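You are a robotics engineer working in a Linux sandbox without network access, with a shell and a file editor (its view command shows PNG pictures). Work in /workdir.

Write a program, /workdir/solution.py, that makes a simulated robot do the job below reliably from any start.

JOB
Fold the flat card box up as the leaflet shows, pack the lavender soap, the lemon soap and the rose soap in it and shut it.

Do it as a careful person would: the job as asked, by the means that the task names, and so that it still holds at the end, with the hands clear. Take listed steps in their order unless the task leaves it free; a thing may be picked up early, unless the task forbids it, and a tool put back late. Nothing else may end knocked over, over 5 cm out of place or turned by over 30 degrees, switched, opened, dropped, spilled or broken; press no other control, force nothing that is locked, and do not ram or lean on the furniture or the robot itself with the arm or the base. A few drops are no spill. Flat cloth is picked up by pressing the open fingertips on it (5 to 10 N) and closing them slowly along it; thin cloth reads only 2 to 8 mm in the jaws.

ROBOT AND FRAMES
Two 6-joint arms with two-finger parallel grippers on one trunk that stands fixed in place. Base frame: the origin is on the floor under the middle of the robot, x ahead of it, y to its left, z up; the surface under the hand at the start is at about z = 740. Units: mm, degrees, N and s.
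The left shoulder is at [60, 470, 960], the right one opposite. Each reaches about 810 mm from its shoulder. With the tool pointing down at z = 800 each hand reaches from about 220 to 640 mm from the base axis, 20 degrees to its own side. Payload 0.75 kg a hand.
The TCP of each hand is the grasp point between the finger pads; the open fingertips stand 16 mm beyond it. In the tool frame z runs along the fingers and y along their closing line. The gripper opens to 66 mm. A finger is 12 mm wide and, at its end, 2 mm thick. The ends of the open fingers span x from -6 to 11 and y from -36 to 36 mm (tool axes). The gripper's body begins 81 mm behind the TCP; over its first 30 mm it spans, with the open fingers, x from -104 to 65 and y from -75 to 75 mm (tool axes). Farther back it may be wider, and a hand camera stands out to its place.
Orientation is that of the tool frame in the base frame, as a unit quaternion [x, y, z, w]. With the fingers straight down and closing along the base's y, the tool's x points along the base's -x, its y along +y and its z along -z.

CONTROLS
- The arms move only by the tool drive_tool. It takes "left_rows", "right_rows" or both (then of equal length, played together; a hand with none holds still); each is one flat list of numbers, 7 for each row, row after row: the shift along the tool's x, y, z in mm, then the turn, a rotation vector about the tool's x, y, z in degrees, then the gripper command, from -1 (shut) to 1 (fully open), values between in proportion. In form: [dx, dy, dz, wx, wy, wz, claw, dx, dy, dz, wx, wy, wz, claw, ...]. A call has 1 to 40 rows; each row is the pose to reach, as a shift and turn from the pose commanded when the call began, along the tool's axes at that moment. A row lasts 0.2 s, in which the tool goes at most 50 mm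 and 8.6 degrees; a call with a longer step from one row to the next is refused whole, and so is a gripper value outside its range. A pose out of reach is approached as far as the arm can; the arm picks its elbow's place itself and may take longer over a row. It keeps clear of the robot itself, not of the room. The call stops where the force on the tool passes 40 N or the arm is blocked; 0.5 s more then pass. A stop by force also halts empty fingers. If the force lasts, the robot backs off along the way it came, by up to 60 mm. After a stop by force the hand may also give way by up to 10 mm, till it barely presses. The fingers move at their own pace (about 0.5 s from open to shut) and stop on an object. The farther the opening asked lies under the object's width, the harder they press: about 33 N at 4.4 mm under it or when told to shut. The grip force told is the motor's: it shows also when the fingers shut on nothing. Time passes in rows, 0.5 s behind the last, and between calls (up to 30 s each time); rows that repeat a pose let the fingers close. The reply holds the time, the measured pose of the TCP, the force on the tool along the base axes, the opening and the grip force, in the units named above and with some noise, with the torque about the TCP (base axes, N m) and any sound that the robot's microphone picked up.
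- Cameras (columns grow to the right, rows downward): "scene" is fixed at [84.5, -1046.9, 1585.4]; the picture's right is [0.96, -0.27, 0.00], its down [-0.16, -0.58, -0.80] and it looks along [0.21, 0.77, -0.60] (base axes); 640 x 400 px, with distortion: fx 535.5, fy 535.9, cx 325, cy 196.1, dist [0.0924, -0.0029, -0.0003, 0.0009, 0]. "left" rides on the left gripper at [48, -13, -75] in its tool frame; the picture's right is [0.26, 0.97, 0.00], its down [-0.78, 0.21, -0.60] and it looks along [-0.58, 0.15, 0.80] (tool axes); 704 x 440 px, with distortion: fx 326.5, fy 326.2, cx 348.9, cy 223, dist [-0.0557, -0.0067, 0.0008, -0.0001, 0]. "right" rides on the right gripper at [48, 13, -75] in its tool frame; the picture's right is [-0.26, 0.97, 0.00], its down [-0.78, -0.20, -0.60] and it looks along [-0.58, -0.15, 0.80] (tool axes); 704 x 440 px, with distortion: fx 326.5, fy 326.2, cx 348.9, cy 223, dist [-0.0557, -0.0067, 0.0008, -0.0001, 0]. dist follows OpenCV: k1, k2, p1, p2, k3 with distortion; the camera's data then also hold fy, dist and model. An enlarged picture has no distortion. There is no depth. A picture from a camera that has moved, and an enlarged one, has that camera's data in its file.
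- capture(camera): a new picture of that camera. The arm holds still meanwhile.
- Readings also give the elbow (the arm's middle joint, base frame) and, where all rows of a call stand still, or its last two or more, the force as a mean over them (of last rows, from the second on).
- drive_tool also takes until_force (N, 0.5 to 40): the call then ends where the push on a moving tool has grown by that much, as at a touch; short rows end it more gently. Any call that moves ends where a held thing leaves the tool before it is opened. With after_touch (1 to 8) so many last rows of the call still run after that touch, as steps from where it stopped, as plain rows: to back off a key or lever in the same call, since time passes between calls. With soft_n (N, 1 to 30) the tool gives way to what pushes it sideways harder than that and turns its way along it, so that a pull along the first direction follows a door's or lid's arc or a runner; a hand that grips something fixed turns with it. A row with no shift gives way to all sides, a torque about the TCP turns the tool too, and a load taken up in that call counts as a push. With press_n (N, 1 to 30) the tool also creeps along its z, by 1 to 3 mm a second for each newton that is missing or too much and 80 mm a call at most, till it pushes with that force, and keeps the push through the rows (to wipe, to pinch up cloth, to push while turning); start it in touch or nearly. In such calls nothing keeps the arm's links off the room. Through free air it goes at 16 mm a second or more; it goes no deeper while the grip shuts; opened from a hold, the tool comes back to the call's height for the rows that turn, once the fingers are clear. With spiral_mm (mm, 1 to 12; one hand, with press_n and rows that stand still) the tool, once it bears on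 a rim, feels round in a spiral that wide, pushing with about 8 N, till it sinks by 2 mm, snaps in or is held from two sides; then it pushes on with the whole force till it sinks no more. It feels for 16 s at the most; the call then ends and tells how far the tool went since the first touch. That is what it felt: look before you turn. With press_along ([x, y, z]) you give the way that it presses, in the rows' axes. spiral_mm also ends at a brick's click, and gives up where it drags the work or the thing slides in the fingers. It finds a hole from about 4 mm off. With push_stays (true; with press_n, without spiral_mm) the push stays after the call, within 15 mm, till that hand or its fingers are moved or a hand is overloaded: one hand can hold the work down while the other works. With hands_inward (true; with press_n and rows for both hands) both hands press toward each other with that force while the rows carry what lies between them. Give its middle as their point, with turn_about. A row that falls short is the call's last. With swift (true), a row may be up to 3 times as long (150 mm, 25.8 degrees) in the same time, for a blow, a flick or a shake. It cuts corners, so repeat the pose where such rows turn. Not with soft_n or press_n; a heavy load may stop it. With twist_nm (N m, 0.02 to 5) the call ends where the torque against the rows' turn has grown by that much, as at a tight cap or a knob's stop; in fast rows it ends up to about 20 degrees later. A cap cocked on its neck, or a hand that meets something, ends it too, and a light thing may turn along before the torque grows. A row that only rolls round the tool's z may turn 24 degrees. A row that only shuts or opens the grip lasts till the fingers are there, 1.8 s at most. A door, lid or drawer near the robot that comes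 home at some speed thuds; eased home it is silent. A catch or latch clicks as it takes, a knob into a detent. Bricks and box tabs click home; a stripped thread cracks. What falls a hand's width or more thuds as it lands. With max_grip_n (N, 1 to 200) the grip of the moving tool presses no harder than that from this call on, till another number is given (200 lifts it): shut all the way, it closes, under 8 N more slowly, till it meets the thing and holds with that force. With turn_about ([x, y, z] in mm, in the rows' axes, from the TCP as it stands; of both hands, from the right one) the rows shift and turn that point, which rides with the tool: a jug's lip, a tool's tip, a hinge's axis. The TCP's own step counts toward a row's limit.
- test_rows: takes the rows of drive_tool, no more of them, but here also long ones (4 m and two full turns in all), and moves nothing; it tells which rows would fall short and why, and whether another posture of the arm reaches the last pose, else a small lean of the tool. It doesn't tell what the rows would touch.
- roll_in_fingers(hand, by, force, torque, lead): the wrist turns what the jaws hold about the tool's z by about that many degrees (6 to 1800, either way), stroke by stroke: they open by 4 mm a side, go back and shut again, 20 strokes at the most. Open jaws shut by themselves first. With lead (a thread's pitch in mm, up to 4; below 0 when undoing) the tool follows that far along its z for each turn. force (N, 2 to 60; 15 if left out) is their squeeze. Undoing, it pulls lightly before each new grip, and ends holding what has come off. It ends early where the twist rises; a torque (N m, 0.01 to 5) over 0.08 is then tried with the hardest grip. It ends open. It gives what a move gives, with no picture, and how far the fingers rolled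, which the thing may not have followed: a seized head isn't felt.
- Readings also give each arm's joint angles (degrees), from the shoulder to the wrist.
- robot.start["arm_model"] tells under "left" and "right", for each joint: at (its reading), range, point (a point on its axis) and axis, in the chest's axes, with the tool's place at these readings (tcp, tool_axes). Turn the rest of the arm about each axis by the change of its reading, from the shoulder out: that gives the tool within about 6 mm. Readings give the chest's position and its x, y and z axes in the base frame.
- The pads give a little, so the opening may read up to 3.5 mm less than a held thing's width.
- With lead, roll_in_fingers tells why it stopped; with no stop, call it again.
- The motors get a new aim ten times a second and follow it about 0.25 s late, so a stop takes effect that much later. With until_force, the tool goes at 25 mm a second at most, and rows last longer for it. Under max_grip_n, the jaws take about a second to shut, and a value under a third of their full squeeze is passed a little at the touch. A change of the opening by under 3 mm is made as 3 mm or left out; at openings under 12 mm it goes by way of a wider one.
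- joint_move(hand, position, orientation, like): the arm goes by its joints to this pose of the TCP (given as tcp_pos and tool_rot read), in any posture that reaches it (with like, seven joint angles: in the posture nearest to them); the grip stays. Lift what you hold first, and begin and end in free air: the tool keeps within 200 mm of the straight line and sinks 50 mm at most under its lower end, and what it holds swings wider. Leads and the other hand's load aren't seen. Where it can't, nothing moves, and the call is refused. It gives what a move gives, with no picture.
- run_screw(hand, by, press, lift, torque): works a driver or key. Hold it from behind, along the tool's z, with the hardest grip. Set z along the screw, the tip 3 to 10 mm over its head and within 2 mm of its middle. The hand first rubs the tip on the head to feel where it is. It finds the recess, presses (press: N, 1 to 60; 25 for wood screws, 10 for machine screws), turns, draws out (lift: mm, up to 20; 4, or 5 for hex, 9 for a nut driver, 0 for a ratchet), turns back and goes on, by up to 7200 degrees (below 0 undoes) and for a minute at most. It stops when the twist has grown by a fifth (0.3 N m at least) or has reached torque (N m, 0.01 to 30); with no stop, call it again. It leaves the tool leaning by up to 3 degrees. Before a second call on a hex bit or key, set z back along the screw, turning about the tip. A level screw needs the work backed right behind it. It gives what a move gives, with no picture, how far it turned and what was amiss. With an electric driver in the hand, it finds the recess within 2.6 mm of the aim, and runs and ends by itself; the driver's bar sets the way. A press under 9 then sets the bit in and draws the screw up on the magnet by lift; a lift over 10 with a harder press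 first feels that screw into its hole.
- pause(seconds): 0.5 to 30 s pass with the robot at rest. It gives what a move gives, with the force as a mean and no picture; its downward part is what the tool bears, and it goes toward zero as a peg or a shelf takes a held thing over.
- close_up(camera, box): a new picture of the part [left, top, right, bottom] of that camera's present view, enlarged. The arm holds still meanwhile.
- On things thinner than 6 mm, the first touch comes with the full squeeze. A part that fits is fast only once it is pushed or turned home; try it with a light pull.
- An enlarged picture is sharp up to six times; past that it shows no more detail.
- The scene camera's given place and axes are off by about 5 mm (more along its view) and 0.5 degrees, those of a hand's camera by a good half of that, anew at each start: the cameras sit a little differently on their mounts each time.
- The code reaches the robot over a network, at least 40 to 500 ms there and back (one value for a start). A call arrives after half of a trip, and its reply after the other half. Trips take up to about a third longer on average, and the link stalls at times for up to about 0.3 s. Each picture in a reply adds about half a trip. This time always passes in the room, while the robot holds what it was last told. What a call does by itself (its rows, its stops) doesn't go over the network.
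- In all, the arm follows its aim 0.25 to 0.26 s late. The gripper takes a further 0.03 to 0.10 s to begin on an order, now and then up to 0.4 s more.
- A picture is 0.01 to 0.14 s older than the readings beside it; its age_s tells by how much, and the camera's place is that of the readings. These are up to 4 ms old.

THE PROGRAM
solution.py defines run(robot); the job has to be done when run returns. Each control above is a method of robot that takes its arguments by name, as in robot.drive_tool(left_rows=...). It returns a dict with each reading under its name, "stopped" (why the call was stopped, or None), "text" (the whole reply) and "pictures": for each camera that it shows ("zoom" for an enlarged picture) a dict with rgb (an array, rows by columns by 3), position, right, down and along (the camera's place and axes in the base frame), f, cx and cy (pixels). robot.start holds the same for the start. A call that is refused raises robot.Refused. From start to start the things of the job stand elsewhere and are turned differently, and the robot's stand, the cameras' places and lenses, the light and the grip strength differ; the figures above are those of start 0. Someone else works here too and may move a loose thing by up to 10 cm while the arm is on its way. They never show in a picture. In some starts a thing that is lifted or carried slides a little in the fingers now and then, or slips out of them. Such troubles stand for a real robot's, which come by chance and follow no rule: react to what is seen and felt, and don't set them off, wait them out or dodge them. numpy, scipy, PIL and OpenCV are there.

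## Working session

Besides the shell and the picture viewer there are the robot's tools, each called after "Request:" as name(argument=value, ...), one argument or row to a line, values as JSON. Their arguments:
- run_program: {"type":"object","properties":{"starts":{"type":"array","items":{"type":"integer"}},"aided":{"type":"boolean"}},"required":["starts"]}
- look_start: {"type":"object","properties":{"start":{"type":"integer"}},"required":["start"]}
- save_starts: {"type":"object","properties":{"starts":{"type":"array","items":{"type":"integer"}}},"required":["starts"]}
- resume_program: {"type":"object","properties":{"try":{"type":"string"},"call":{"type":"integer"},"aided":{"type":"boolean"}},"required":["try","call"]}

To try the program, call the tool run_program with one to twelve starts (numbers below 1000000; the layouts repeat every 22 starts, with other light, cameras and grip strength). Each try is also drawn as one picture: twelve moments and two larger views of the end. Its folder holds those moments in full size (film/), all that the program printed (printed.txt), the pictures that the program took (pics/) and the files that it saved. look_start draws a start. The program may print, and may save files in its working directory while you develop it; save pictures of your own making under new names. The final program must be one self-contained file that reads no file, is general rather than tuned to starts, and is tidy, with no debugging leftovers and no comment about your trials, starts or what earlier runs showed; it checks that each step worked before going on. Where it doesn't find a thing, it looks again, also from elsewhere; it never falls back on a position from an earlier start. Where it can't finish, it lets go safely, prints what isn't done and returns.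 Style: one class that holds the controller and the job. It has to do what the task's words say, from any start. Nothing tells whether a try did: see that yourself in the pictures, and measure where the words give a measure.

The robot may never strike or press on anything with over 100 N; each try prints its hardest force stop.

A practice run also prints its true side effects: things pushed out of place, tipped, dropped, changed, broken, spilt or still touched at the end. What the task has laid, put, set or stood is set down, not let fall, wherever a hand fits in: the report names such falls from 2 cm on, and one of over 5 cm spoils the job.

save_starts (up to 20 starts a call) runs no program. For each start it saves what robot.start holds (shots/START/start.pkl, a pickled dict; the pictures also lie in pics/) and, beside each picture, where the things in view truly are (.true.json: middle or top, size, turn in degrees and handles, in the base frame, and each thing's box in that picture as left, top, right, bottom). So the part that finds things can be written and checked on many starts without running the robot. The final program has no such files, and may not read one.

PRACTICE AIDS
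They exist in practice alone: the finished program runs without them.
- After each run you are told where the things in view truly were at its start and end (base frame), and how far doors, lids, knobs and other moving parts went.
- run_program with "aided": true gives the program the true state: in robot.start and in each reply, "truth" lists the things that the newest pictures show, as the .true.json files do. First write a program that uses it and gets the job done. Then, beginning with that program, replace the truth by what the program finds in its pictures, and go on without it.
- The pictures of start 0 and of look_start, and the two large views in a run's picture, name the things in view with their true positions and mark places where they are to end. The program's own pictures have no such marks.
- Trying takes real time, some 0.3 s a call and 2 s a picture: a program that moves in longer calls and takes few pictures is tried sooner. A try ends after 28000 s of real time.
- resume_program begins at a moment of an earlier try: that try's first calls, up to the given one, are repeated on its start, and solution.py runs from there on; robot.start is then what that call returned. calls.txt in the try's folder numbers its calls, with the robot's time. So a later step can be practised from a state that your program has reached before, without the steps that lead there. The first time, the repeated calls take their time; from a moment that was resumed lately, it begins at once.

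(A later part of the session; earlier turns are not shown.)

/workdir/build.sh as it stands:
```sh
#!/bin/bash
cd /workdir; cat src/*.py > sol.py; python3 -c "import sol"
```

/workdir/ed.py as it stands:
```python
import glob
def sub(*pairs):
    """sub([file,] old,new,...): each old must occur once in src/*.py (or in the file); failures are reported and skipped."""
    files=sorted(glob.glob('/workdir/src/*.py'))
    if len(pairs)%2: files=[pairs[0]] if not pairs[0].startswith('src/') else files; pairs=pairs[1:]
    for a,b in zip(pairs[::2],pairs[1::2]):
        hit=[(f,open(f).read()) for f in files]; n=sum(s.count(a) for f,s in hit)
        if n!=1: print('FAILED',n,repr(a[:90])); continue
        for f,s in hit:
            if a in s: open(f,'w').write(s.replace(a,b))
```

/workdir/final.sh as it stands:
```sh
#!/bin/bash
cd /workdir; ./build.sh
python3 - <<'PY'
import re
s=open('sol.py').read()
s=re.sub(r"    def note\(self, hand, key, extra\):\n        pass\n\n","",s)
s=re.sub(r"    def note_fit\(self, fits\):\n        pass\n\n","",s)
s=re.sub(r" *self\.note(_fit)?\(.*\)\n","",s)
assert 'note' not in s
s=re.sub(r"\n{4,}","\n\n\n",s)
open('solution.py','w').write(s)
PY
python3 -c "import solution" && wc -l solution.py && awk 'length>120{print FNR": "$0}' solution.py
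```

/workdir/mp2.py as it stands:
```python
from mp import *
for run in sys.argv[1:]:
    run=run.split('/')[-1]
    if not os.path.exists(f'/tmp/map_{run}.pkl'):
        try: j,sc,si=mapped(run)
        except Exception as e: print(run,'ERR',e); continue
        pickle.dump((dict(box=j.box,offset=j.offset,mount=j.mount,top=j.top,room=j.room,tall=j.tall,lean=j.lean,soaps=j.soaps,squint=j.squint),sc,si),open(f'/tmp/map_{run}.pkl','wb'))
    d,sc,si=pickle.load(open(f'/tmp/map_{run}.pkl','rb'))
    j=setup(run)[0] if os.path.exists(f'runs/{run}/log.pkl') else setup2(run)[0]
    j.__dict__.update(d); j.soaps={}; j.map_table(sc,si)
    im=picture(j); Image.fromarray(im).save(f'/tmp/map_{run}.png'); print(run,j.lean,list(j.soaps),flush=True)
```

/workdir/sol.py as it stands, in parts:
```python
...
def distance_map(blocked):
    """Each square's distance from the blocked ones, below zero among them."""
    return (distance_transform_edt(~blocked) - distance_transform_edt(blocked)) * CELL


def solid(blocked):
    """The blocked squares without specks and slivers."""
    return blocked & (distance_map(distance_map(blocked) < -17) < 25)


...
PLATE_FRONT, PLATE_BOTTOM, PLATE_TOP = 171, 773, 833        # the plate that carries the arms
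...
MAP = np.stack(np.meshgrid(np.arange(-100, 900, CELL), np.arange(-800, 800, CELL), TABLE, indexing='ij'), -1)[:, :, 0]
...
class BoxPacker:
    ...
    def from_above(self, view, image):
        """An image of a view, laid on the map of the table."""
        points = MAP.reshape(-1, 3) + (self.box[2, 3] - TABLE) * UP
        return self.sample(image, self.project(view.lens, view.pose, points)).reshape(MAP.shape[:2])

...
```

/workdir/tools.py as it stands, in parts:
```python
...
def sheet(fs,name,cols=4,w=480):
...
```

View /workdir/v/s.png

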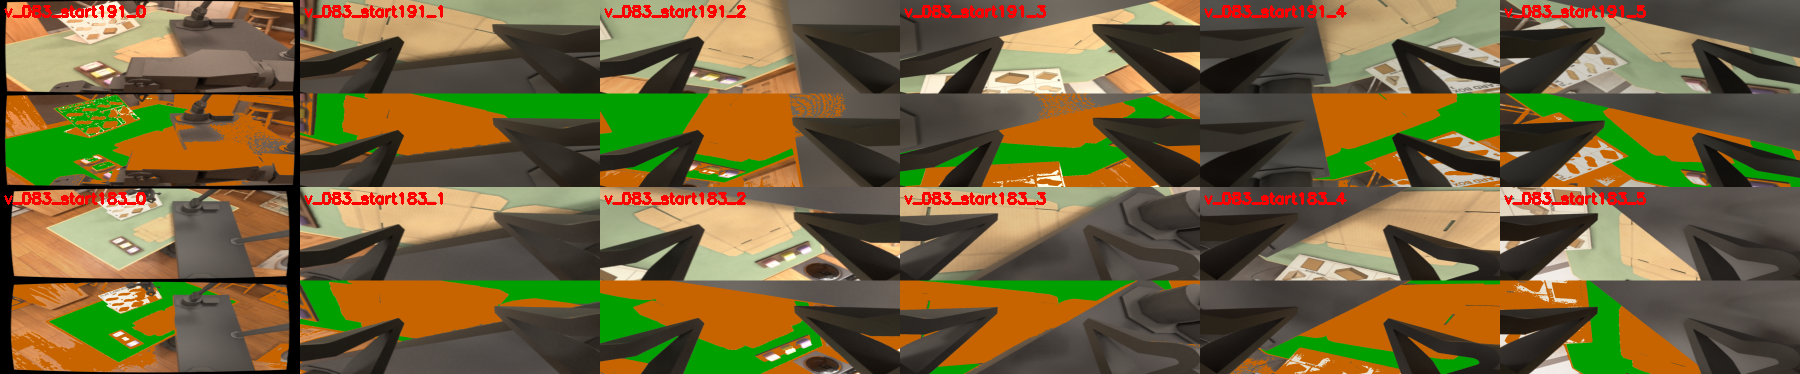

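```bash
cd /workdir && export OMP_NUM_THREADS=1 OPENBLAS_NUM_THREADS=1 && cat > /tmp/e5.py <<'EOF'
from ed import sub
sub("""            free |= self.from_above(view, view.table) > .9
            white |= self.from_above(view, ~view.table & ~view.card & (low > .75 * high)
                                     & (low > .6 * np.percentile(high, 85))) > .5
""","""            tint = 1 - low / (high + 1)
            pale = tint < .6 * np.median(tint[view.table])
            free |= self.from_above(view, view.table & ~pale) > .9
            white |= self.from_above(view, (pale | ~view.table & ~view.card & (tint < .25))
                                     & (low > .6 * np.percentile(high, 85))) > .5
""",
"""        self.top, self.room = distance_map(~top), distance_map(solid(top & ~free) & (MAP[..., 0] > PLATE_FRONT + 15))
""","""        self.top, self.room = distance_map(~top), distance_map(solid(top & ~free) & (MAP[..., 0] > PLATE_FRONT + 15))
""")
EOF
python3 /tmp/e5.py; ./build.sh; (python3 mp2.py runs/083_start* runs/079_start* > /tmp/a.txt 2>&1 & python3 mp2.py runs/070_start* runs/084_start* > /tmp/b.txt 2>&1; wait); grep -h "ERR\|Warn" /tmp/a.txt /tmp/b.txt;  python3 -c "
import tools,glob
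tools.sheet(sorted(glob.glob('/tmp/map_0*.png')),'s',7,250)"
```

```text
(no output)
```

View /workdir/v/s.png

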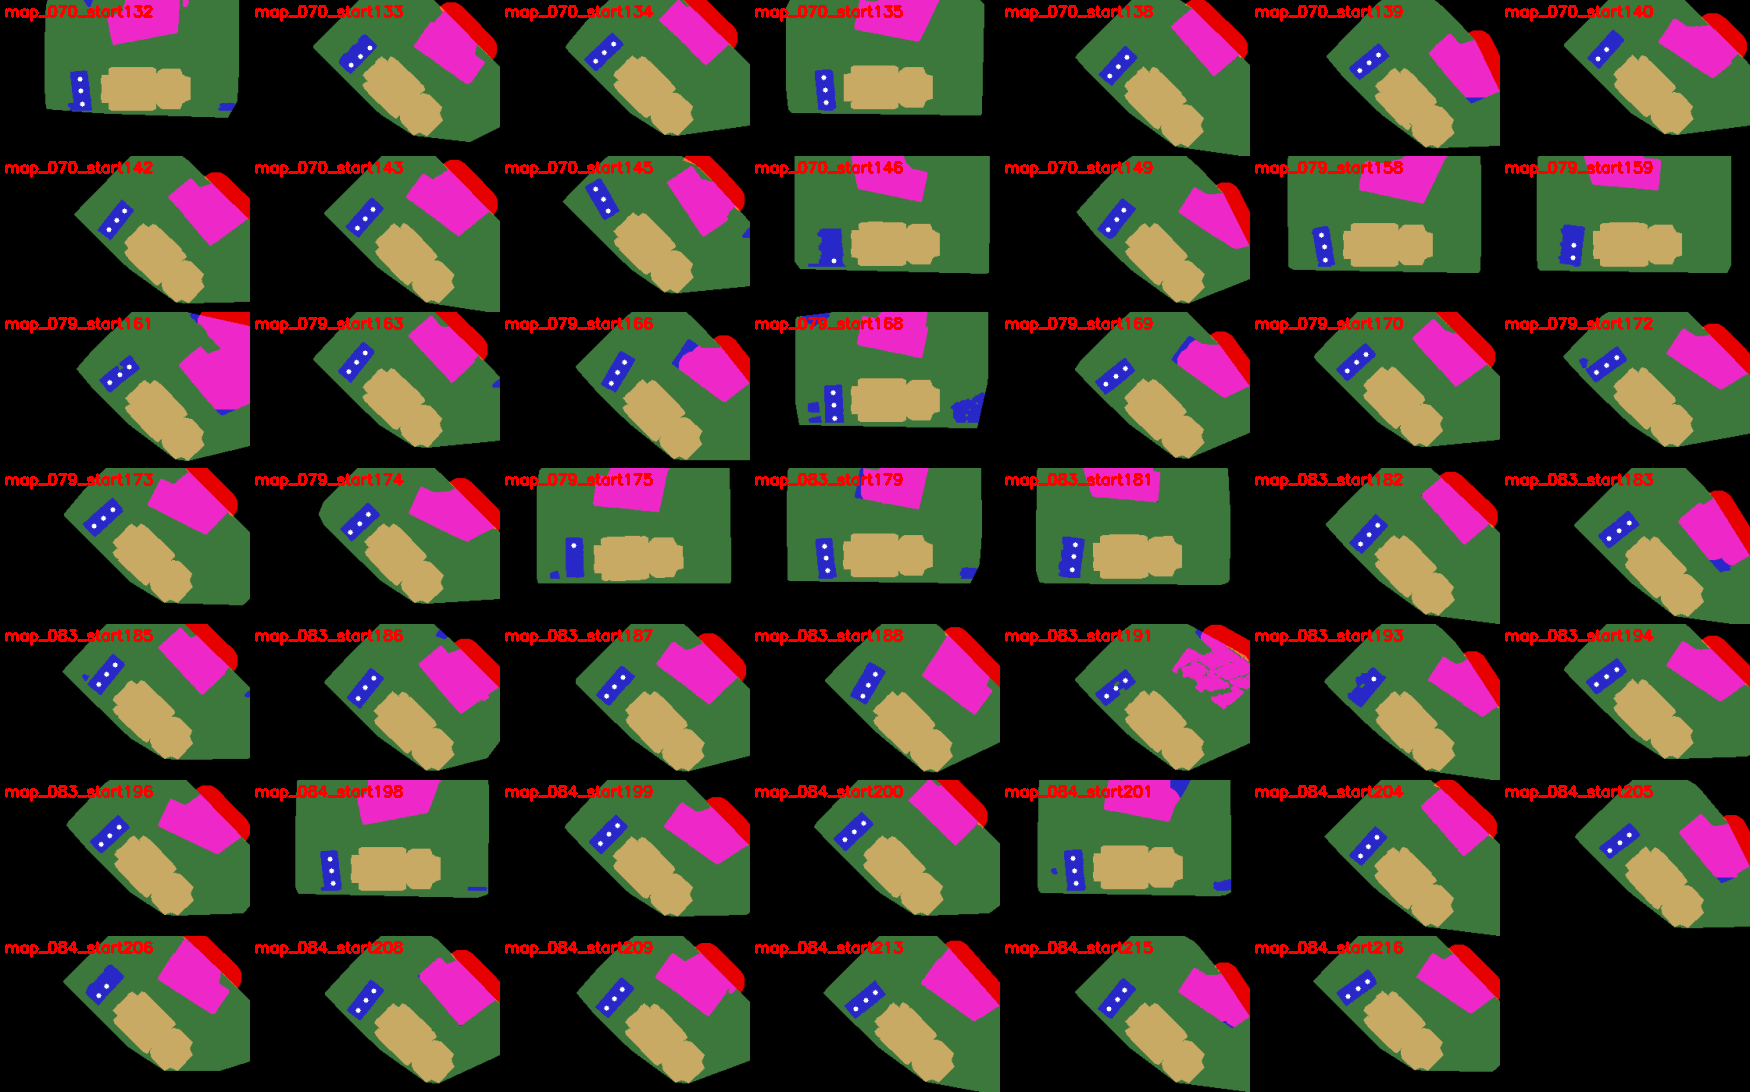

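```bash
cd /workdir && ./final.sh && cp solution.py sol_085.py
```

```text
1833 solution.py
```

Request:
run_program(
  starts=[202,203,207,210,211,212,214,217,218,219,222,226],
)

```text
start 202: the program ran to its end; ended at 998 s after 340 calls; force stops 0; side effects: none; picture: runs/086_start202/film.png
truly, at the start (base frame, mm): flat card box middle [330.0, 0.0, 741.0], turned -180.0 degrees; lavender soap middle [239.0, 316.0, 761.0], turned -78.0 degrees; flat card box inside top [330.0, -2.0, 743.0], turned -180.0 degrees; lemon soap middle [318.0, 330.0, 761.0], turned -83.0 degrees; rose soap middle [397.0, 343.0, 761.0], turned -77.0 degrees; flat card box right side middle [214.0, 0.0, 741.0], turned to 0.0 degrees (shut 90.0, open 0.0); flat card box front wall middle [330.0, 120.0, 741.0], turned to -0.0 degrees (shut 90.0, open 0.0); flat card box right front ear middle [214.0, 122.0, 741.0], turned to -0.0 degrees (shut 90.0, open 0.0); flat card box wall top middle [330.0, 148.0, 741.0], turned to -0.0 degrees (shut 90.0, open 0.0); flat card box inner wall middle [330.0, 175.0, 741.0], turned to 0.0 degrees (shut 90.0, open 0.0); flat card box back wall middle [330.0, -121.0, 741.0], turned to -0.0 degrees (shut 90.0, open 0.0); flat card box left side middle [446.0, 0.0, 741.0], turned to 0.0 degrees (shut 90.0, open 0.0); flat card box right back ear middle [215.0, -121.0, 741.0], turned to 0.0 degrees (shut 90.0, open 0.0); flat card box left front ear middle [446.0, 122.0, 741.0], turned to -0.0 degrees (shut 90.0, open 0.0); flat card box left back ear middle [445.0, -121.0, 741.0], turned to 0.0 degrees (shut 90.0, open 0.0); soap board middle [318.0, 330.0, 745.0], turned -81.0 degrees
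truly, at the end (base frame, mm): flat card box middle [364.0, -22.0, 741.0], turned -168.0 degrees; lavender soap middle [407.0, -58.0, 754.0], turned 101.0 degrees; flat card box inside top [364.0, -23.0, 743.0], turned -168.0 degrees; lemon soap middle [331.0, -72.0, 754.0], turned -78.0 degrees; rose soap middle [352.0, 14.0, 754.0], turned -168.0 degrees; soap board middle [318.0, 330.0, 745.0], turned -81.0 degrees; flat card box right back ear middle [320.0, -126.0, 766.0], turned to 89.4 degrees (shut 90.0, open 0.0); flat card box back wall middle [384.0, -117.0, 766.0], turned to 87.5 degrees (shut 90.0, open 0.0)
truly, parts that move: flat card box right side turns from 90 (shut) to 0 (open) degrees: 0 at the start, 0 to 156.4 on the way, 89.5 at the end; flat card box front wall turns from 90 (shut) to 0 (open) degrees: -0 at the start, -0.4 to 91.1 on the way, 89.5 at the end; flat card box right front ear turns from 90 (shut) to 0 (open) degrees: -0 at the start, -64.2 to 149.9 on the way, 89.6 at the end; flat card box wall top turns from 90 (shut) to 0 (open) degrees: -0 at the start, -0.8 to 98.1 on the way, 81.1 at the end; flat card box inner wall turns from 90 (shut) to 0 (open) degrees: 0 at the start, 0 to 109.4 on the way, 98 at the end; flat card box back wall turns from 90 (shut) to 0 (open) degrees: -0 at the start, -0.3 to 90.5 on the way, 87.5 at the end; flat card box left side turns from 90 (shut) to 0 (open) degrees: 0 at the start, 0 to 140.9 on the way, 89.2 at the end; flat card box right back ear turns from 90 (shut) to 0 (open) degrees: 0 at the start, -60.9 to 153.1 on the way, 89.4 at the end
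The box is folded, packed and shut.

start 203: the program ran to its end; ended at 1246 s after 383 calls; force stops 3, the hardest at 40 N; side effects: none; picture: runs/086_start203/film.png
truly, at the start (base frame, mm): flat card box middle [330.0, 0.0, 741.0], turned -180.0 degrees; lavender soap middle [249.0, 334.0, 761.0], turned -95.0 degrees; flat card box inside top [330.0, -2.0, 743.0], turned -180.0 degrees; lemon soap middle [329.0, 324.0, 761.0], turned -100.0 degrees; rose soap middle [408.0, 313.0, 761.0], turned -94.0 degrees; flat card box right side middle [214.0, 0.0, 741.0], turned to 0.0 degrees (shut 90.0, open 0.0); flat card box back wall middle [330.0, -121.0, 741.0], turned to -0.0 degrees (shut 90.0, open 0.0); flat card box right back ear middle [215.0, -121.0, 741.0], turned to 0.0 degrees (shut 90.0, open 0.0); flat card box front wall middle [330.0, 120.0, 741.0], turned to -0.0 degrees (shut 90.0, open 0.0); soap board middle [329.0, 324.0, 745.0], turned -98.0 degrees; flat card box right front ear middle [214.0, 122.0, 741.0], turned to -0.0 degrees (shut 90.0, open 0.0); flat card box left side middle [446.0, 0.0, 741.0], turned to 0.0 degrees (shut 90.0, open 0.0); flat card box wall top middle [330.0, 148.0, 741.0], turned to -0.0 degrees (shut 90.0, open 0.0); flat card box inner wall middle [330.0, 175.0, 741.0], turned to 0.0 degrees (shut 90.0, open 0.0); flat card box left back ear middle [445.0, -121.0, 741.0], turned to 0.0 degrees (shut 90.0, open 0.0); flat card box left front ear middle [446.0, 122.0, 741.0], turned to -0.0 degrees (shut 90.0, open 0.0)
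truly, at the end (base frame, mm): flat card box middle [363.0, -22.0, 741.0], turned -179.0 degrees; lavender soap middle [326.0, -65.0, 754.0], turned -88.0 degrees; flat card box inside top [363.0, -24.0, 743.0], turned -179.0 degrees; lemon soap middle [393.0, -63.0, 754.0], turned -89.0 degrees; rose soap middle [354.0, 16.0, 754.0], turned -177.0 degrees; soap board middle [329.0, 324.0, 745.0], turned -98.0 degrees; flat card box back wall middle [365.0, -120.0, 766.0], turned to 87.4 degrees (shut 90.0, open 0.0); flat card box right back ear middle [300.0, -117.0, 765.0], turned to 89.4 degrees (shut 90.0, open 0.0); flat card box left back ear middle [430.0, -114.0, 766.0], turned to 89.5 degrees (shut 90.0, open 0.0)
truly, parts that move: flat card box right side turns from 90 (shut) to 0 (open) degrees: 0 at the start, 0 to 156.7 on the way, 89.9 at the end; flat card box back wall turns from 90 (shut) to 0 (open) degrees: -0 at the start, -1.2 to 90.5 on the way, 87.4 at the end; flat card box right back ear turns from 90 (shut) to 0 (open) degrees: 0 at the start, -59.6 to 152.8 on the way, 89.4 at the end; flat card box front wall turns from 90 (shut) to 0 (open) degrees: -0 at the start, -1 to 90.8 on the way, 89.4 at the end; flat card box right front ear turns from 90 (shut) to 0 (open) degrees: -0 at the start, -65.3 to 146.4 on the way, 89.6 at the end; flat card box left side turns from 90 (shut) to 0 (open) degrees: 0 at the start, 0 to 141.6 on the way, 89.2 at the end; flat card box wall top turns from 90 (shut) to 0 (open) degrees: -0 at the start, -0.7 to 98.3 on the way, 86.3 at the end; flat card box inner wall turns from 90 (shut) to 0 (open) degrees: 0 at the start, 0 to 100 on the way, 92.9 at the end
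Trouble: stopped in row 12 (right hand): the force on the tool passed its limit at 40 N (the readings are from after the stop); the commanded pose is now the measured one
Trouble: stopped in row 13 (right hand): the force on the tool passed its limit at 40 N (the readings are from after the stop); the commanded pose is now the measured one
Trouble: stopped in row 13 (right hand): the force on the tool passed its limit at 40 N (the readings are from after the stop); the commanded pose is now the measured one
The box is folded, packed and shut.

start 207: the program ran to its end; ended at 1134 s after 395 calls; force stops 0; side effects: none; picture: runs/086_start207/film.png
truly, at the start (base frame, mm): flat card box middle [339.0, -127.0, 741.0], turned 135.0 degrees; lavender soap middle [513.0, 165.0, 761.0], turned -127.0 degrees; flat card box inside top [338.0, -129.0, 743.0], turned 135.0 degrees; lemon soap middle [575.0, 114.0, 761.0], turned -132.0 degrees; rose soap middle [636.0, 63.0, 761.0], turned -126.0 degrees; flat card box left side middle [421.0, -209.0, 741.0], turned to 0.0 degrees (shut 90.0, open 0.0); flat card box left back ear middle [336.0, -294.0, 741.0], turned to 0.0 degrees (shut 90.0, open 0.0); flat card box left front ear middle [507.0, -123.0, 741.0], turned to -0.0 degrees (shut 90.0, open 0.0); flat card box back wall middle [254.0, -213.0, 741.0], turned to -0.0 degrees (shut 90.0, open 0.0); flat card box front wall middle [425.0, -42.0, 741.0], turned to -0.0 degrees (shut 90.0, open 0.0); flat card box wall top middle [444.0, -23.0, 741.0], turned to -0.0 degrees (shut 90.0, open 0.0); flat card box left lid wing middle [245.0, -372.0, 741.0], turned to 0.0 degrees (shut 90.0, open 0.0); flat card box inner wall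 middle [463.0, -4.0, 741.0], turned to 0.0 degrees (shut 90.0, open 0.0); flat card box right side middle [257.0, -46.0, 741.0], turned to 0.0 degrees (shut 90.0, open 0.0); flat card box lid middle [172.0, -295.0, 741.0], turned to 0.0 degrees (shut 90.0, open 0.0); flat card box right back ear middle [173.0, -131.0, 741.0], turned to 0.0 degrees (shut 90.0, open 0.0)
truly, at the end (base frame, mm): flat card box middle [372.0, -59.0, 741.0], turned -179.0 degrees; lavender soap middle [329.0, -99.0, 754.0], turned -89.0 degrees; flat card box inside top [372.0, -61.0, 743.0], turned -179.0 degrees; lemon soap middle [402.0, -106.0, 754.0], turned -91.0 degrees; rose soap middle [362.0, -19.0, 754.0], turned -178.0 degrees; card box leaflet middle [655.0, -427.0, 873.0], turned -138.0 degrees; flat card box back wall middle [373.0, -157.0, 766.0], turned to 87.4 degrees (shut 90.0, open 0.0); flat card box right back ear middle [309.0, -154.0, 765.0], turned to 89.4 degrees (shut 90.0, open 0.0); flat card box left back ear middle [437.0, -152.0, 765.0], turned to 89.5 degrees (shut 90.0, open 0.0)
truly, parts that move: flat card box left side turns from 90 (shut) to 0 (open) degrees: 0 at the start, 0 to 158.6 on the way, 90.6 at the end; flat card box left back ear turns from 90 (shut) to 0 (open) degrees: 0 at the start, -71.1 to 152.7 on the way, 89.5 at the end; flat card box left front ear turns from 90 (shut) to 0 (open) degrees: -0 at the start, -71.1 to 151.4 on the way, 89.6 at the end; flat card box back wall turns from 90 (shut) to 0 (open) degrees: -0 at the start, -0.8 to 90.5 on the way, 87.4 at the end; flat card box front wall turns from 90 (shut) to 0 (open) degrees: -0 at the start, -0.6 to 90.8 on the way, 89.5 at the end; flat card box wall top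 turns from 90 (shut) to 0 (open) degrees: -0 at the start, -0.3 to 99 on the way, 82.3 at the end; flat card box left lid wing turns from 90 (shut) to 0 (open) degrees: 0 at the start, 0 to 153 on the way, 91.3 at the end; flat card box inner wall turns from 90 (shut) to 0 (open) degrees: 0 at the start, 0 to 109.8 on the way, 96.7 at the end
Trouble: the side- has come to only 19 degrees
The box is folded, packed and shut.

start 210: the program ran to its end; ended at 1063 s after 372 calls; force stops 0; side effects: none; picture: runs/086_start210/film.png
truly, at the start (base frame, mm): flat card box middle [258.0, -189.0, 741.0], turned 135.0 degrees; lavender soap middle [437.0, 85.0, 761.0], turned -117.0 degrees; flat card box inside top [257.0, -190.0, 743.0], turned 135.0 degrees; lemon soap middle [507.0, 44.0, 761.0], turned -122.0 degrees; rose soap middle [576.0, 4.0, 761.0], turned -116.0 degrees; flat card box left side middle [340.0, -271.0, 741.0], turned to 0.0 degrees (shut 90.0, open 0.0); flat card box left front ear middle [426.0, -184.0, 741.0], turned to -0.0 degrees (shut 90.0, open 0.0); flat card box front wall middle [343.0, -103.0, 741.0], turned to -0.0 degrees (shut 90.0, open 0.0); flat card box wall top middle [363.0, -84.0, 741.0], turned to -0.0 degrees (shut 90.0, open 0.0); flat card box inner wall middle [382.0, -65.0, 741.0], turned to 0.0 degrees (shut 90.0, open 0.0); flat card box left back ear middle [255.0, -355.0, 741.0], turned to 0.0 degrees (shut 90.0, open 0.0); flat card box right front ear middle [263.0, -20.0, 741.0], turned to -0.0 degrees (shut 90.0, open 0.0); flat card box back wall middle [172.0, -274.0, 741.0], turned to -0.0 degrees (shut 90.0, open 0.0); soap board middle [507.0, 44.0, 745.0], turned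 -120.0 degrees; flat card box right side middle [176.0, -107.0, 741.0], turned to 0.0 degrees (shut 90.0, open 0.0); card box leaflet middle [516.0, -520.0, 873.0], turned -126.0 degrees
truly, at the end (base frame, mm): flat card box middle [345.0, -83.0, 741.0], turned 176.0 degrees; lavender soap middle [305.0, -128.0, 754.0], turned -95.0 degrees; flat card box inside top [344.0, -84.0, 743.0], turned 176.0 degrees; lemon soap middle [378.0, -127.0, 754.0], turned 86.0 degrees; rose soap middle [350.0, -41.0, 754.0], turned -4.0 degrees; card box leaflet middle [516.0, -520.0, 873.0], turned -126.0 degrees; flat card box back wall middle [337.0, -180.0, 766.0], turned to 87.4 degrees (shut 90.0, open 0.0); flat card box left back ear middle [401.0, -181.0, 765.0], turned to 89.5 degrees (shut 90.0, open 0.0); flat card box right back ear middle [273.0, -171.0, 766.0], turned to 89.4 degrees (shut 90.0, open 0.0); flat card box lid middle [344.0, -90.0, 789.0], turned to 93.1 degrees (shut 90.0, open 0.0)
truly, parts that move: flat card box left side turns from 90 (shut) to 0 (open) degrees: 0 at the start, 0 to 158.6 on the way, 91.4 at the end; flat card box left front ear turns from 90 (shut) to 0 (open) degrees: -0 at the start, -71.1 to 151 on the way, 89.6 at the end; flat card box front wall turns from 90 (shut) to 0 (open) degrees: -0 at the start, -2.2 to 90.6 on the way, 89.5 at the end; flat card box wall top turns from 90 (shut) to 0 (open) degrees: -0 at the start, -0.6 to 98.6 on the way, 81.2 at the end; flat card box inner wall turns from 90 (shut) to 0 (open) degrees: 0 at the start, 0 to 109.9 on the way, 97.8 at the end; flat card box left back ear turns from 90 (shut) to 0 (open) degrees: 0 at the start, -71.1 to 152.7 on the way, 89.5 at the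 end; flat card box right front ear turns from 90 (shut) to 0 (open) degrees: -0 at the start, -58.4 to 150.5 on the way, 89.6 at the end; flat card box back wall turns from 90 (shut) to 0 (open) degrees: -0 at the start, -1 to 90.5 on the way, 87.4 at the end
The box is folded, packed and shut.

start 211: the program ran to its end; ended at 1064 s after 351 calls; force stops 0; side effects: none; picture: runs/086_start211/film.png
truly, at the start (base frame, mm): flat card box middle [332.0, -127.0, 741.0], turned 135.0 degrees; lavender soap middle [552.0, 108.0, 761.0], turned -57.0 degrees; flat card box inside top [330.0, -128.0, 743.0], turned 135.0 degrees; lemon soap middle [622.0, 149.0, 761.0], turned -62.0 degrees; rose soap middle [691.0, 189.0, 761.0], turned -56.0 degrees; flat card box back wall middle [246.0, -212.0, 741.0], turned to -0.0 degrees (shut 90.0, open 0.0); flat card box left side middle [413.0, -209.0, 741.0], turned to 0.0 degrees (shut 90.0, open 0.0); flat card box right side middle [250.0, -45.0, 741.0], turned to 0.0 degrees (shut 90.0, open 0.0); flat card box front wall middle [417.0, -42.0, 741.0], turned to -0.0 degrees (shut 90.0, open 0.0); flat card box left back ear middle [328.0, -293.0, 741.0], turned to 0.0 degrees (shut 90.0, open 0.0); flat card box wall top middle [437.0, -22.0, 741.0], turned to -0.0 degrees (shut 90.0, open 0.0); flat card box right back ear middle [165.0, -129.0, 741.0], turned to 0.0 degrees (shut 90.0, open 0.0); flat card box left front ear middle [500.0, -122.0, 741.0], turned to -0.0 degrees (shut 90.0, open 0.0); flat card box right front ear middle [337.0, 42.0, 741.0], turned to -0.0 degrees (shut 90.0, open 0.0); flat card box inner wall middle [456.0, -3.0, 741.0], turned to 0.0 degrees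 (shut 90.0, open 0.0); flat card box lid middle [164.0, -293.0, 741.0], turned to 0.0 degrees (shut 90.0, open 0.0)
truly, at the end (base frame, mm): flat card box middle [368.0, -33.0, 741.0], turned -178.0 degrees; lavender soap middle [334.0, -81.0, 754.0], turned -90.0 degrees; flat card box inside top [368.0, -35.0, 743.0], turned -178.0 degrees; lemon soap middle [400.0, -76.0, 754.0], turned -88.0 degrees; rose soap middle [367.0, 5.0, 754.0], turned 5.0 degrees; card box leaflet middle [606.0, -455.0, 873.0], turned -146.0 degrees; flat card box back wall middle [371.0, -131.0, 766.0], turned to 87.4 degrees (shut 90.0, open 0.0); flat card box right back ear middle [307.0, -128.0, 765.0], turned to 89.5 degrees (shut 90.0, open 0.0); flat card box left back ear middle [436.0, -124.0, 765.0], turned to 89.4 degrees (shut 90.0, open 0.0)
truly, parts that move: flat card box back wall turns from 90 (shut) to 0 (open) degrees: -0 at the start, -0.8 to 90.5 on the way, 87.4 at the end; flat card box left side turns from 90 (shut) to 0 (open) degrees: 0 at the start, 0 to 158.6 on the way, 90.2 at the end; flat card box right side turns from 90 (shut) to 0 (open) degrees: 0 at the start, 0 to 156.9 on the way, 91.1 at the end; flat card box front wall turns from 90 (shut) to 0 (open) degrees: -0 at the start, -1.3 to 90.6 on the way, 89.5 at the end; flat card box left back ear turns from 90 (shut) to 0 (open) degrees: 0 at the start, -71.2 to 153 on the way, 89.4 at the end; flat card box wall top turns from 90 (shut) to 0 (open) degrees: -0 at the start, -0.7 to 98.3 on the way, 81.5 at the end; flat card box right back ear turns from 90 (shut) to 0 (open) degrees: 0 at the start, -65.7 to 153.7 on the way, 89.5 at the end; flat card box left front ear turns from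 90 (shut) to 0 (open) degrees: -0 at the start, -71.3 to 148.2 on the way, 89.6 at the end
The box is folded, packed and shut.

start 212: the program ran to its end; ended at 1107 s after 360 calls; force stops 0; side effects: none; picture: runs/086_start212/film.png
truly, at the start (base frame, mm): flat card box middle [330.0, -50.0, 741.0], turned -180.0 degrees; lavender soap middle [221.0, 258.0, 761.0], turned -85.0 degrees; flat card box inside top [330.0, -52.0, 743.0], turned -180.0 degrees; lemon soap middle [301.0, 261.0, 761.0], turned -90.0 degrees; rose soap middle [381.0, 264.0, 761.0], turned -84.0 degrees; flat card box right side middle [214.0, -50.0, 741.0], turned to 0.0 degrees (shut 90.0, open 0.0); flat card box front wall middle [330.0, 70.0, 741.0], turned to -0.0 degrees (shut 90.0, open 0.0); flat card box right front ear middle [214.0, 72.0, 741.0], turned to -0.0 degrees (shut 90.0, open 0.0); soap board middle [301.0, 261.0, 745.0], turned -88.0 degrees; flat card box wall top middle [330.0, 98.0, 741.0], turned to -0.0 degrees (shut 90.0, open 0.0); flat card box back wall middle [330.0, -171.0, 741.0], turned to -0.0 degrees (shut 90.0, open 0.0); flat card box right back ear middle [215.0, -171.0, 741.0], turned to 0.0 degrees (shut 90.0, open 0.0); flat card box left side middle [446.0, -50.0, 741.0], turned to 0.0 degrees (shut 90.0, open 0.0); flat card box inner wall middle [330.0, 125.0, 741.0], turned to 0.0 degrees (shut 90.0, open 0.0); flat card box left front ear middle [446.0, 72.0, 741.0], turned to -0.0 degrees (shut 90.0, open 0.0); flat card box left back ear middle [445.0, -171.0, 741.0], turned to 0.0 degrees (shut 90.0, open 0.0)
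truly, at the end (base frame, mm): flat card box middle [354.0, -21.0, 741.0], turned -170.0 degrees; lavender soap middle [322.0, -70.0, 754.0], turned -81.0 degrees; flat card box inside top [355.0, -23.0, 743.0], turned -170.0 degrees; lemon soap middle [347.0, 18.0, 754.0], turned -172.0 degrees; rose soap middle [390.0, -57.0, 754.0], turned -80.0 degrees; soap board middle [301.0, 261.0, 745.0], turned -88.0 degrees; flat card box right back ear middle [307.0, -124.0, 765.0], turned to 89.5 degrees (shut 90.0, open 0.0); flat card box back wall middle [371.0, -117.0, 766.0], turned to 87.4 degrees (shut 90.0, open 0.0)
truly, parts that move: flat card box right side turns from 90 (shut) to 0 (open) degrees: 0 at the start, 0 to 157.1 on the way, 91 at the end; flat card box front wall turns from 90 (shut) to 0 (open) degrees: -0 at the start, -0.1 to 90.6 on the way, 89.5 at the end; flat card box right front ear turns from 90 (shut) to 0 (open) degrees: -0 at the start, -61.8 to 153.6 on the way, 89.6 at the end; flat card box wall top turns from 90 (shut) to 0 (open) degrees: -0 at the start, -0 to 98.3 on the way, 81.6 at the end; flat card box back wall turns from 90 (shut) to 0 (open) degrees: -0 at the start, -0.5 to 90.5 on the way, 87.4 at the end; flat card box right back ear turns from 90 (shut) to 0 (open) degrees: 0 at the start, -66.5 to 152.9 on the way, 89.5 at the end; flat card box left side turns from 90 (shut) to 0 (open) degrees: 0 at the start, 0 to 149.8 on the way, 89.2 at the end; flat card box inner wall turns from 90 (shut) to 0 (open) degrees: 0 at the start, 0 to 109.6 on the way, 97.4 at the end
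Trouble: there is no place for the box where the hands can work on it
The box is folded, packed and shut.

start 214: the program ran to its end; ended at 1025 s after 352 calls; force stops 0; side effects: none; picture: runs/086_start214/film.png
truly, at the start (base frame, mm): flat card box middle [339.0, -127.0, 741.0], turned 135.0 degrees; lavender soap middle [516.0, 179.0, 761.0], turned -135.0 degrees; flat card box inside top [338.0, -129.0, 743.0], turned 135.0 degrees; lemon soap middle [570.0, 119.0, 761.0], turned -140.0 degrees; rose soap middle [624.0, 60.0, 761.0], turned -134.0 degrees; flat card box right front ear middle [344.0, 41.0, 741.0], turned to -0.0 degrees (shut 90.0, open 0.0); flat card box back wall middle [254.0, -213.0, 741.0], turned to -0.0 degrees (shut 90.0, open 0.0); flat card box right side middle [257.0, -46.0, 741.0], turned to 0.0 degrees (shut 90.0, open 0.0); flat card box left side middle [421.0, -209.0, 741.0], turned to 0.0 degrees (shut 90.0, open 0.0); flat card box front wall middle [425.0, -42.0, 741.0], turned to -0.0 degrees (shut 90.0, open 0.0); flat card box right back ear middle [173.0, -131.0, 741.0], turned to 0.0 degrees (shut 90.0, open 0.0); flat card box left back ear middle [336.0, -294.0, 741.0], turned to 0.0 degrees (shut 90.0, open 0.0); flat card box wall top middle [444.0, -23.0, 741.0], turned to -0.0 degrees (shut 90.0, open 0.0); flat card box left front ear middle [507.0, -123.0, 741.0], turned to -0.0 degrees (shut 90.0, open 0.0); flat card box inner wall middle [463.0, -4.0, 741.0], turned to 0.0 degrees (shut 90.0, open 0.0); flat card box lid middle [172.0, -295.0, 741.0], turned to 0.0 degrees (shut 90.0, open 0.0)
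truly, at the end (base frame, mm): flat card box middle [342.0, -65.0, 741.0], turned -167.0 degrees; lavender soap middle [312.0, -114.0, 754.0], turned -78.0 degrees; flat card box inside top [342.0, -66.0, 743.0], turned -167.0 degrees; lemon soap middle [384.0, -103.0, 754.0], turned -78.0 degrees; rose soap middle [329.0, -26.0, 754.0], turned -168.0 degrees; card box leaflet middle [629.0, -447.0, 873.0], turned -138.0 degrees; flat card box right back ear middle [300.0, -170.0, 765.0], turned to 89.5 degrees (shut 90.0, open 0.0); flat card box back wall middle [363.0, -160.0, 766.0], turned to 87.4 degrees (shut 90.0, open 0.0); flat card box left back ear middle [425.0, -142.0, 765.0], turned to 89.4 degrees (shut 90.0, open 0.0)
truly, parts that move: flat card box right front ear turns from 90 (shut) to 0 (open) degrees: -0 at the start, -67 to 153.1 on the way, 89.6 at the end; flat card box back wall turns from 90 (shut) to 0 (open) degrees: -0 at the start, -0.7 to 90.5 on the way, 87.4 at the end; flat card box right side turns from 90 (shut) to 0 (open) degrees: 0 at the start, 0 to 157.3 on the way, 91.3 at the end; flat card box left side turns from 90 (shut) to 0 (open) degrees: 0 at the start, 0 to 154.8 on the way, 90.1 at the end; flat card box front wall turns from 90 (shut) to 0 (open) degrees: -0 at the start, -0.1 to 90.6 on the way, 89.5 at the end; flat card box right back ear turns from 90 (shut) to 0 (open) degrees: 0 at the start, -67 to 152.9 on the way, 89.5 at the end; flat card box left back ear turns from 90 (shut) to 0 (open) degrees: 0 at the start, -58.6 to 152.8 on the way, 89.4 at the end; flat card box wall top turns from 90 (shut) to 0 (open) degrees: -0 at the start, -0 to 98.1 on the way, 81.9 at the end
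The box is folded, packed and shut.

start 217: the program ran to its end; ended at 985 s after 345 calls; force stops 0; side effects: none; picture: runs/086_start217/film.png
truly, at the start (base frame, mm): flat card box middle [339.0, -127.0, 741.0], turned 135.0 degrees; lavender soap middle [526.0, 192.0, 761.0], turned -136.0 degrees; flat card box inside top [338.0, -129.0, 743.0], turned 135.0 degrees; lemon soap middle [579.0, 132.0, 761.0], turned -141.0 degrees; rose soap middle [632.0, 72.0, 761.0], turned -135.0 degrees; flat card box left side middle [421.0, -209.0, 741.0], turned to 0.0 degrees (shut 90.0, open 0.0); flat card box left back ear middle [336.0, -294.0, 741.0], turned to 0.0 degrees (shut 90.0, open 0.0); flat card box back wall middle [254.0, -213.0, 741.0], turned to -0.0 degrees (shut 90.0, open 0.0); flat card box left front ear middle [507.0, -123.0, 741.0], turned to -0.0 degrees (shut 90.0, open 0.0); flat card box front wall middle [425.0, -42.0, 741.0], turned to -0.0 degrees (shut 90.0, open 0.0); flat card box right front ear middle [344.0, 41.0, 741.0], turned to -0.0 degrees (shut 90.0, open 0.0); flat card box right side middle [257.0, -46.0, 741.0], turned to 0.0 degrees (shut 90.0, open 0.0); flat card box wall top middle [444.0, -23.0, 741.0], turned to -0.0 degrees (shut 90.0, open 0.0); flat card box inner wall middle [463.0, -4.0, 741.0], turned to 0.0 degrees (shut 90.0, open 0.0); flat card box left lid wing middle [245.0, -372.0, 741.0], turned to 0.0 degrees (shut 90.0, open 0.0); flat card box lid middle [172.0, -295.0, 741.0], turned to 0.0 degrees (shut 90.0, open 0.0)
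truly, at the end (base frame, mm): flat card box middle [368.0, -48.0, 741.0], turned 180.0 degrees; lavender soap middle [329.0, -94.0, 754.0], turned -89.0 degrees; flat card box inside top [368.0, -50.0, 743.0], turned 180.0 degrees; lemon soap middle [399.0, -92.0, 754.0], turned -92.0 degrees; rose soap middle [365.0, -8.0, 754.0], turned -179.0 degrees; card box leaflet middle [643.0, -380.0, 873.0], turned -117.0 degrees; flat card box back wall middle [368.0, -146.0, 766.0], turned to 87.4 degrees (shut 90.0, open 0.0); flat card box right back ear middle [304.0, -141.0, 765.0], turned to 89.5 degrees (shut 90.0, open 0.0); flat card box left back ear middle [433.0, -141.0, 765.0], turned to 89.4 degrees (shut 90.0, open 0.0)
truly, parts that move: flat card box left side turns from 90 (shut) to 0 (open) degrees: 0 at the start, 0 to 155.9 on the way, 90.1 at the end; flat card box left back ear turns from 90 (shut) to 0 (open) degrees: 0 at the start, -62.4 to 152.8 on the way, 89.4 at the end; flat card box back wall turns from 90 (shut) to 0 (open) degrees: -0 at the start, -0.4 to 90.5 on the way, 87.4 at the end; flat card box left front ear turns from 90 (shut) to 0 (open) degrees: -0 at the start, -62.4 to 151.5 on the way, 89.6 at the end; flat card box front wall turns from 90 (shut) to 0 (open) degrees: -0 at the start, -2 to 90.7 on the way, 89.5 at the end; flat card box right front ear turns from 90 (shut) to 0 (open) degrees: -0 at the start, -64 to 152.4 on the way, 89.6 at the end; flat card box right side turns from 90 (shut) to 0 (open) degrees: 0 at the start, 0 to 157.6 on the way, 91 at the end; flat card box wall top turns from 90 (shut) to 0 (open) degrees: -0 at the start, -0.4 to 99 on the way, 81.2 at the end
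The box is folded, packed and shut.

start 218: the program ran to its end; ended at 1038 s after 350 calls; force stops 0; side effects: none; picture: runs/086_start218/film.png
truly, at the start (base frame, mm): flat card box middle [339.0, -127.0, 741.0], turned 135.0 degrees; lavender soap middle [489.0, 161.0, 761.0], turned -133.0 degrees; flat card box inside top [338.0, -129.0, 743.0], turned 135.0 degrees; lemon soap middle [545.0, 104.0, 761.0], turned -138.0 degrees; rose soap middle [600.0, 46.0, 761.0], turned -132.0 degrees; flat card box left side middle [421.0, -209.0, 741.0], turned to 0.0 degrees (shut 90.0, open 0.0); flat card box left back ear middle [336.0, -294.0, 741.0], turned to 0.0 degrees (shut 90.0, open 0.0); flat card box back wall middle [254.0, -213.0, 741.0], turned to -0.0 degrees (shut 90.0, open 0.0); flat card box left front ear middle [508.0, -122.0, 741.0], turned to -0.0 degrees (shut 90.0, open 0.0); flat card box front wall middle [425.0, -42.0, 741.0], turned to -0.0 degrees (shut 90.0, open 0.0); flat card box wall top middle [444.0, -23.0, 741.0], turned to -0.0 degrees (shut 90.0, open 0.0); flat card box right side middle [257.0, -46.0, 741.0], turned to 0.0 degrees (shut 90.0, open 0.0); flat card box inner wall middle [463.0, -4.0, 741.0], turned to 0.0 degrees (shut 90.0, open 0.0); flat card box right back ear middle [173.0, -131.0, 741.0], turned to 0.0 degrees (shut 90.0, open 0.0); flat card box right front ear middle [344.0, 41.0, 741.0], turned to -0.0 degrees (shut 90.0, open 0.0); flat card box left lid wing middle [245.0, -372.0, 741.0], turned to 0.0 degrees (shut 90.0, open 0.0)
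truly, at the end (base frame, mm): flat card box middle [354.0, -54.0, 741.0], turned -167.0 degrees; lavender soap middle [324.0, -101.0, 754.0], turned -77.0 degrees; flat card box inside top [355.0, -56.0, 743.0], turned -167.0 degrees; lemon soap middle [393.0, -89.0, 754.0], turned -77.0 degrees; rose soap middle [343.0, -16.0, 754.0], turned -168.0 degrees; card box leaflet middle [601.0, -432.0, 873.0], turned -115.0 degrees; flat card box right back ear middle [313.0, -160.0, 765.0], turned to 89.5 degrees (shut 90.0, open 0.0); flat card box back wall middle [377.0, -149.0, 766.0], turned to 87.5 degrees (shut 90.0, open 0.0); flat card box left back ear middle [439.0, -131.0, 766.0], turned to 89.4 degrees (shut 90.0, open 0.0)
truly, parts that move: flat card box left side turns from 90 (shut) to 0 (open) degrees: 0 at the start, 0 to 158 on the way, 89.5 at the end; flat card box left back ear turns from 90 (shut) to 0 (open) degrees: 0 at the start, -69.4 to 152.5 on the way, 89.4 at the end; flat card box back wall turns from 90 (shut) to 0 (open) degrees: -0 at the start, -0.6 to 90.5 on the way, 87.5 at the end; flat card box left front ear turns from 90 (shut) to 0 (open) degrees: -0 at the start, -69.4 to 147 on the way, 89.6 at the end; flat card box front wall turns from 90 (shut) to 0 (open) degrees: -0 at the start, -2.7 to 90.6 on the way, 89.5 at the end; flat card box wall top turns from 90 (shut) to 0 (open) degrees: -0 at the start, -0.7 to 97.7 on the way, 82.2 at the end; flat card box right side turns from 90 (shut) to 0 (open) degrees: 0 at the start, 0 to 157.8 on the way, 91.3 at the end; flat card box inner wall turns from 90 (shut) to 0 (open) degrees: 0 at the start, 0 to 109.8 on the way, 96.9 at the end
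The box is folded, packed and shut.

start 219: the program ran to its end; ended at 1030 s after 337 calls; force stops 0; side effects: none; picture: runs/086_start219/film.png
truly, at the start (base frame, mm): flat card box middle [317.0, -5.0, 741.0], turned -179.0 degrees; lavender soap middle [246.0, 315.0, 761.0], turned -86.0 degrees; flat card box inside top [317.0, -7.0, 743.0], turned -179.0 degrees; lemon soap middle [326.0, 317.0, 761.0], turned -91.0 degrees; rose soap middle [406.0, 318.0, 761.0], turned -85.0 degrees; soap board middle [326.0, 317.0, 745.0], turned -89.0 degrees; flat card box right side middle [202.0, -6.0, 741.0], turned to 0.0 degrees (shut 90.0, open 0.0); flat card box front wall middle [316.0, 116.0, 741.0], turned to -0.0 degrees (shut 90.0, open 0.0); flat card box wall top middle [316.0, 143.0, 741.0], turned to -0.0 degrees (shut 90.0, open 0.0); flat card box back wall middle [319.0, -126.0, 741.0], turned to -0.0 degrees (shut 90.0, open 0.0); flat card box inner wall middle [315.0, 170.0, 741.0], turned to 0.0 degrees (shut 90.0, open 0.0); flat card box left side middle [433.0, -4.0, 741.0], turned to 0.0 degrees (shut 90.0, open 0.0); flat card box right back ear middle [203.0, -127.0, 741.0], turned to 0.0 degrees (shut 90.0, open 0.0); flat card box left front ear middle [432.0, 119.0, 741.0], turned to -0.0 degrees (shut 90.0, open 0.0); flat card box left back ear middle [434.0, -124.0, 741.0], turned to 0.0 degrees (shut 90.0, open 0.0); flat card box lid middle [320.0, -241.0, 741.0], turned to 0.0 degrees (shut 90.0, open 0.0)
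truly, at the end (base frame, mm): flat card box middle [362.0, -21.0, 741.0], turned -178.0 degrees; lavender soap middle [325.0, -65.0, 754.0], turned -86.0 degrees; flat card box inside top [362.0, -23.0, 743.0], turned -178.0 degrees; lemon soap middle [392.0, -62.0, 754.0], turned -87.0 degrees; rose soap middle [358.0, 19.0, 754.0], turned 0.0 degrees; soap board middle [326.0, 317.0, 745.0], turned -89.0 degrees; flat card box back wall middle [364.0, -119.0, 766.0], turned to 87.4 degrees (shut 90.0, open 0.0); flat card box right back ear middle [300.0, -117.0, 765.0], turned to 89.4 degrees (shut 90.0, open 0.0)
truly, parts that move: flat card box right side turns from 90 (shut) to 0 (open) degrees: 0 at the start, 0 to 156.7 on the way, 90.1 at the end; flat card box front wall turns from 90 (shut) to 0 (open) degrees: -0 at the start, -0.2 to 90.6 on the way, 89.5 at the end; flat card box wall top turns from 90 (shut) to 0 (open) degrees: -0 at the start, -0.5 to 97.9 on the way, 81.8 at the end; flat card box back wall turns from 90 (shut) to 0 (open) degrees: -0 at the start, -0.2 to 90.5 on the way, 87.4 at the end; flat card box inner wall turns from 90 (shut) to 0 (open) degrees: 0 at the start, 0 to 109.8 on the way, 97.2 at the end; flat card box left side turns from 90 (shut) to 0 (open) degrees: 0 at the start, 0 to 149.7 on the way, 89.5 at the end; flat card box right back ear turns from 90 (shut) to 0 (open) degrees: 0 at the start, -59.7 to 152.8 on the way, 89.4 at the end; flat card box left front ear turns from 90 (shut) to 0 (open) degrees: -0 at the start, -39.3 to 151.9 on the way, 89.6 at the end
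The box is folded, packed and shut.

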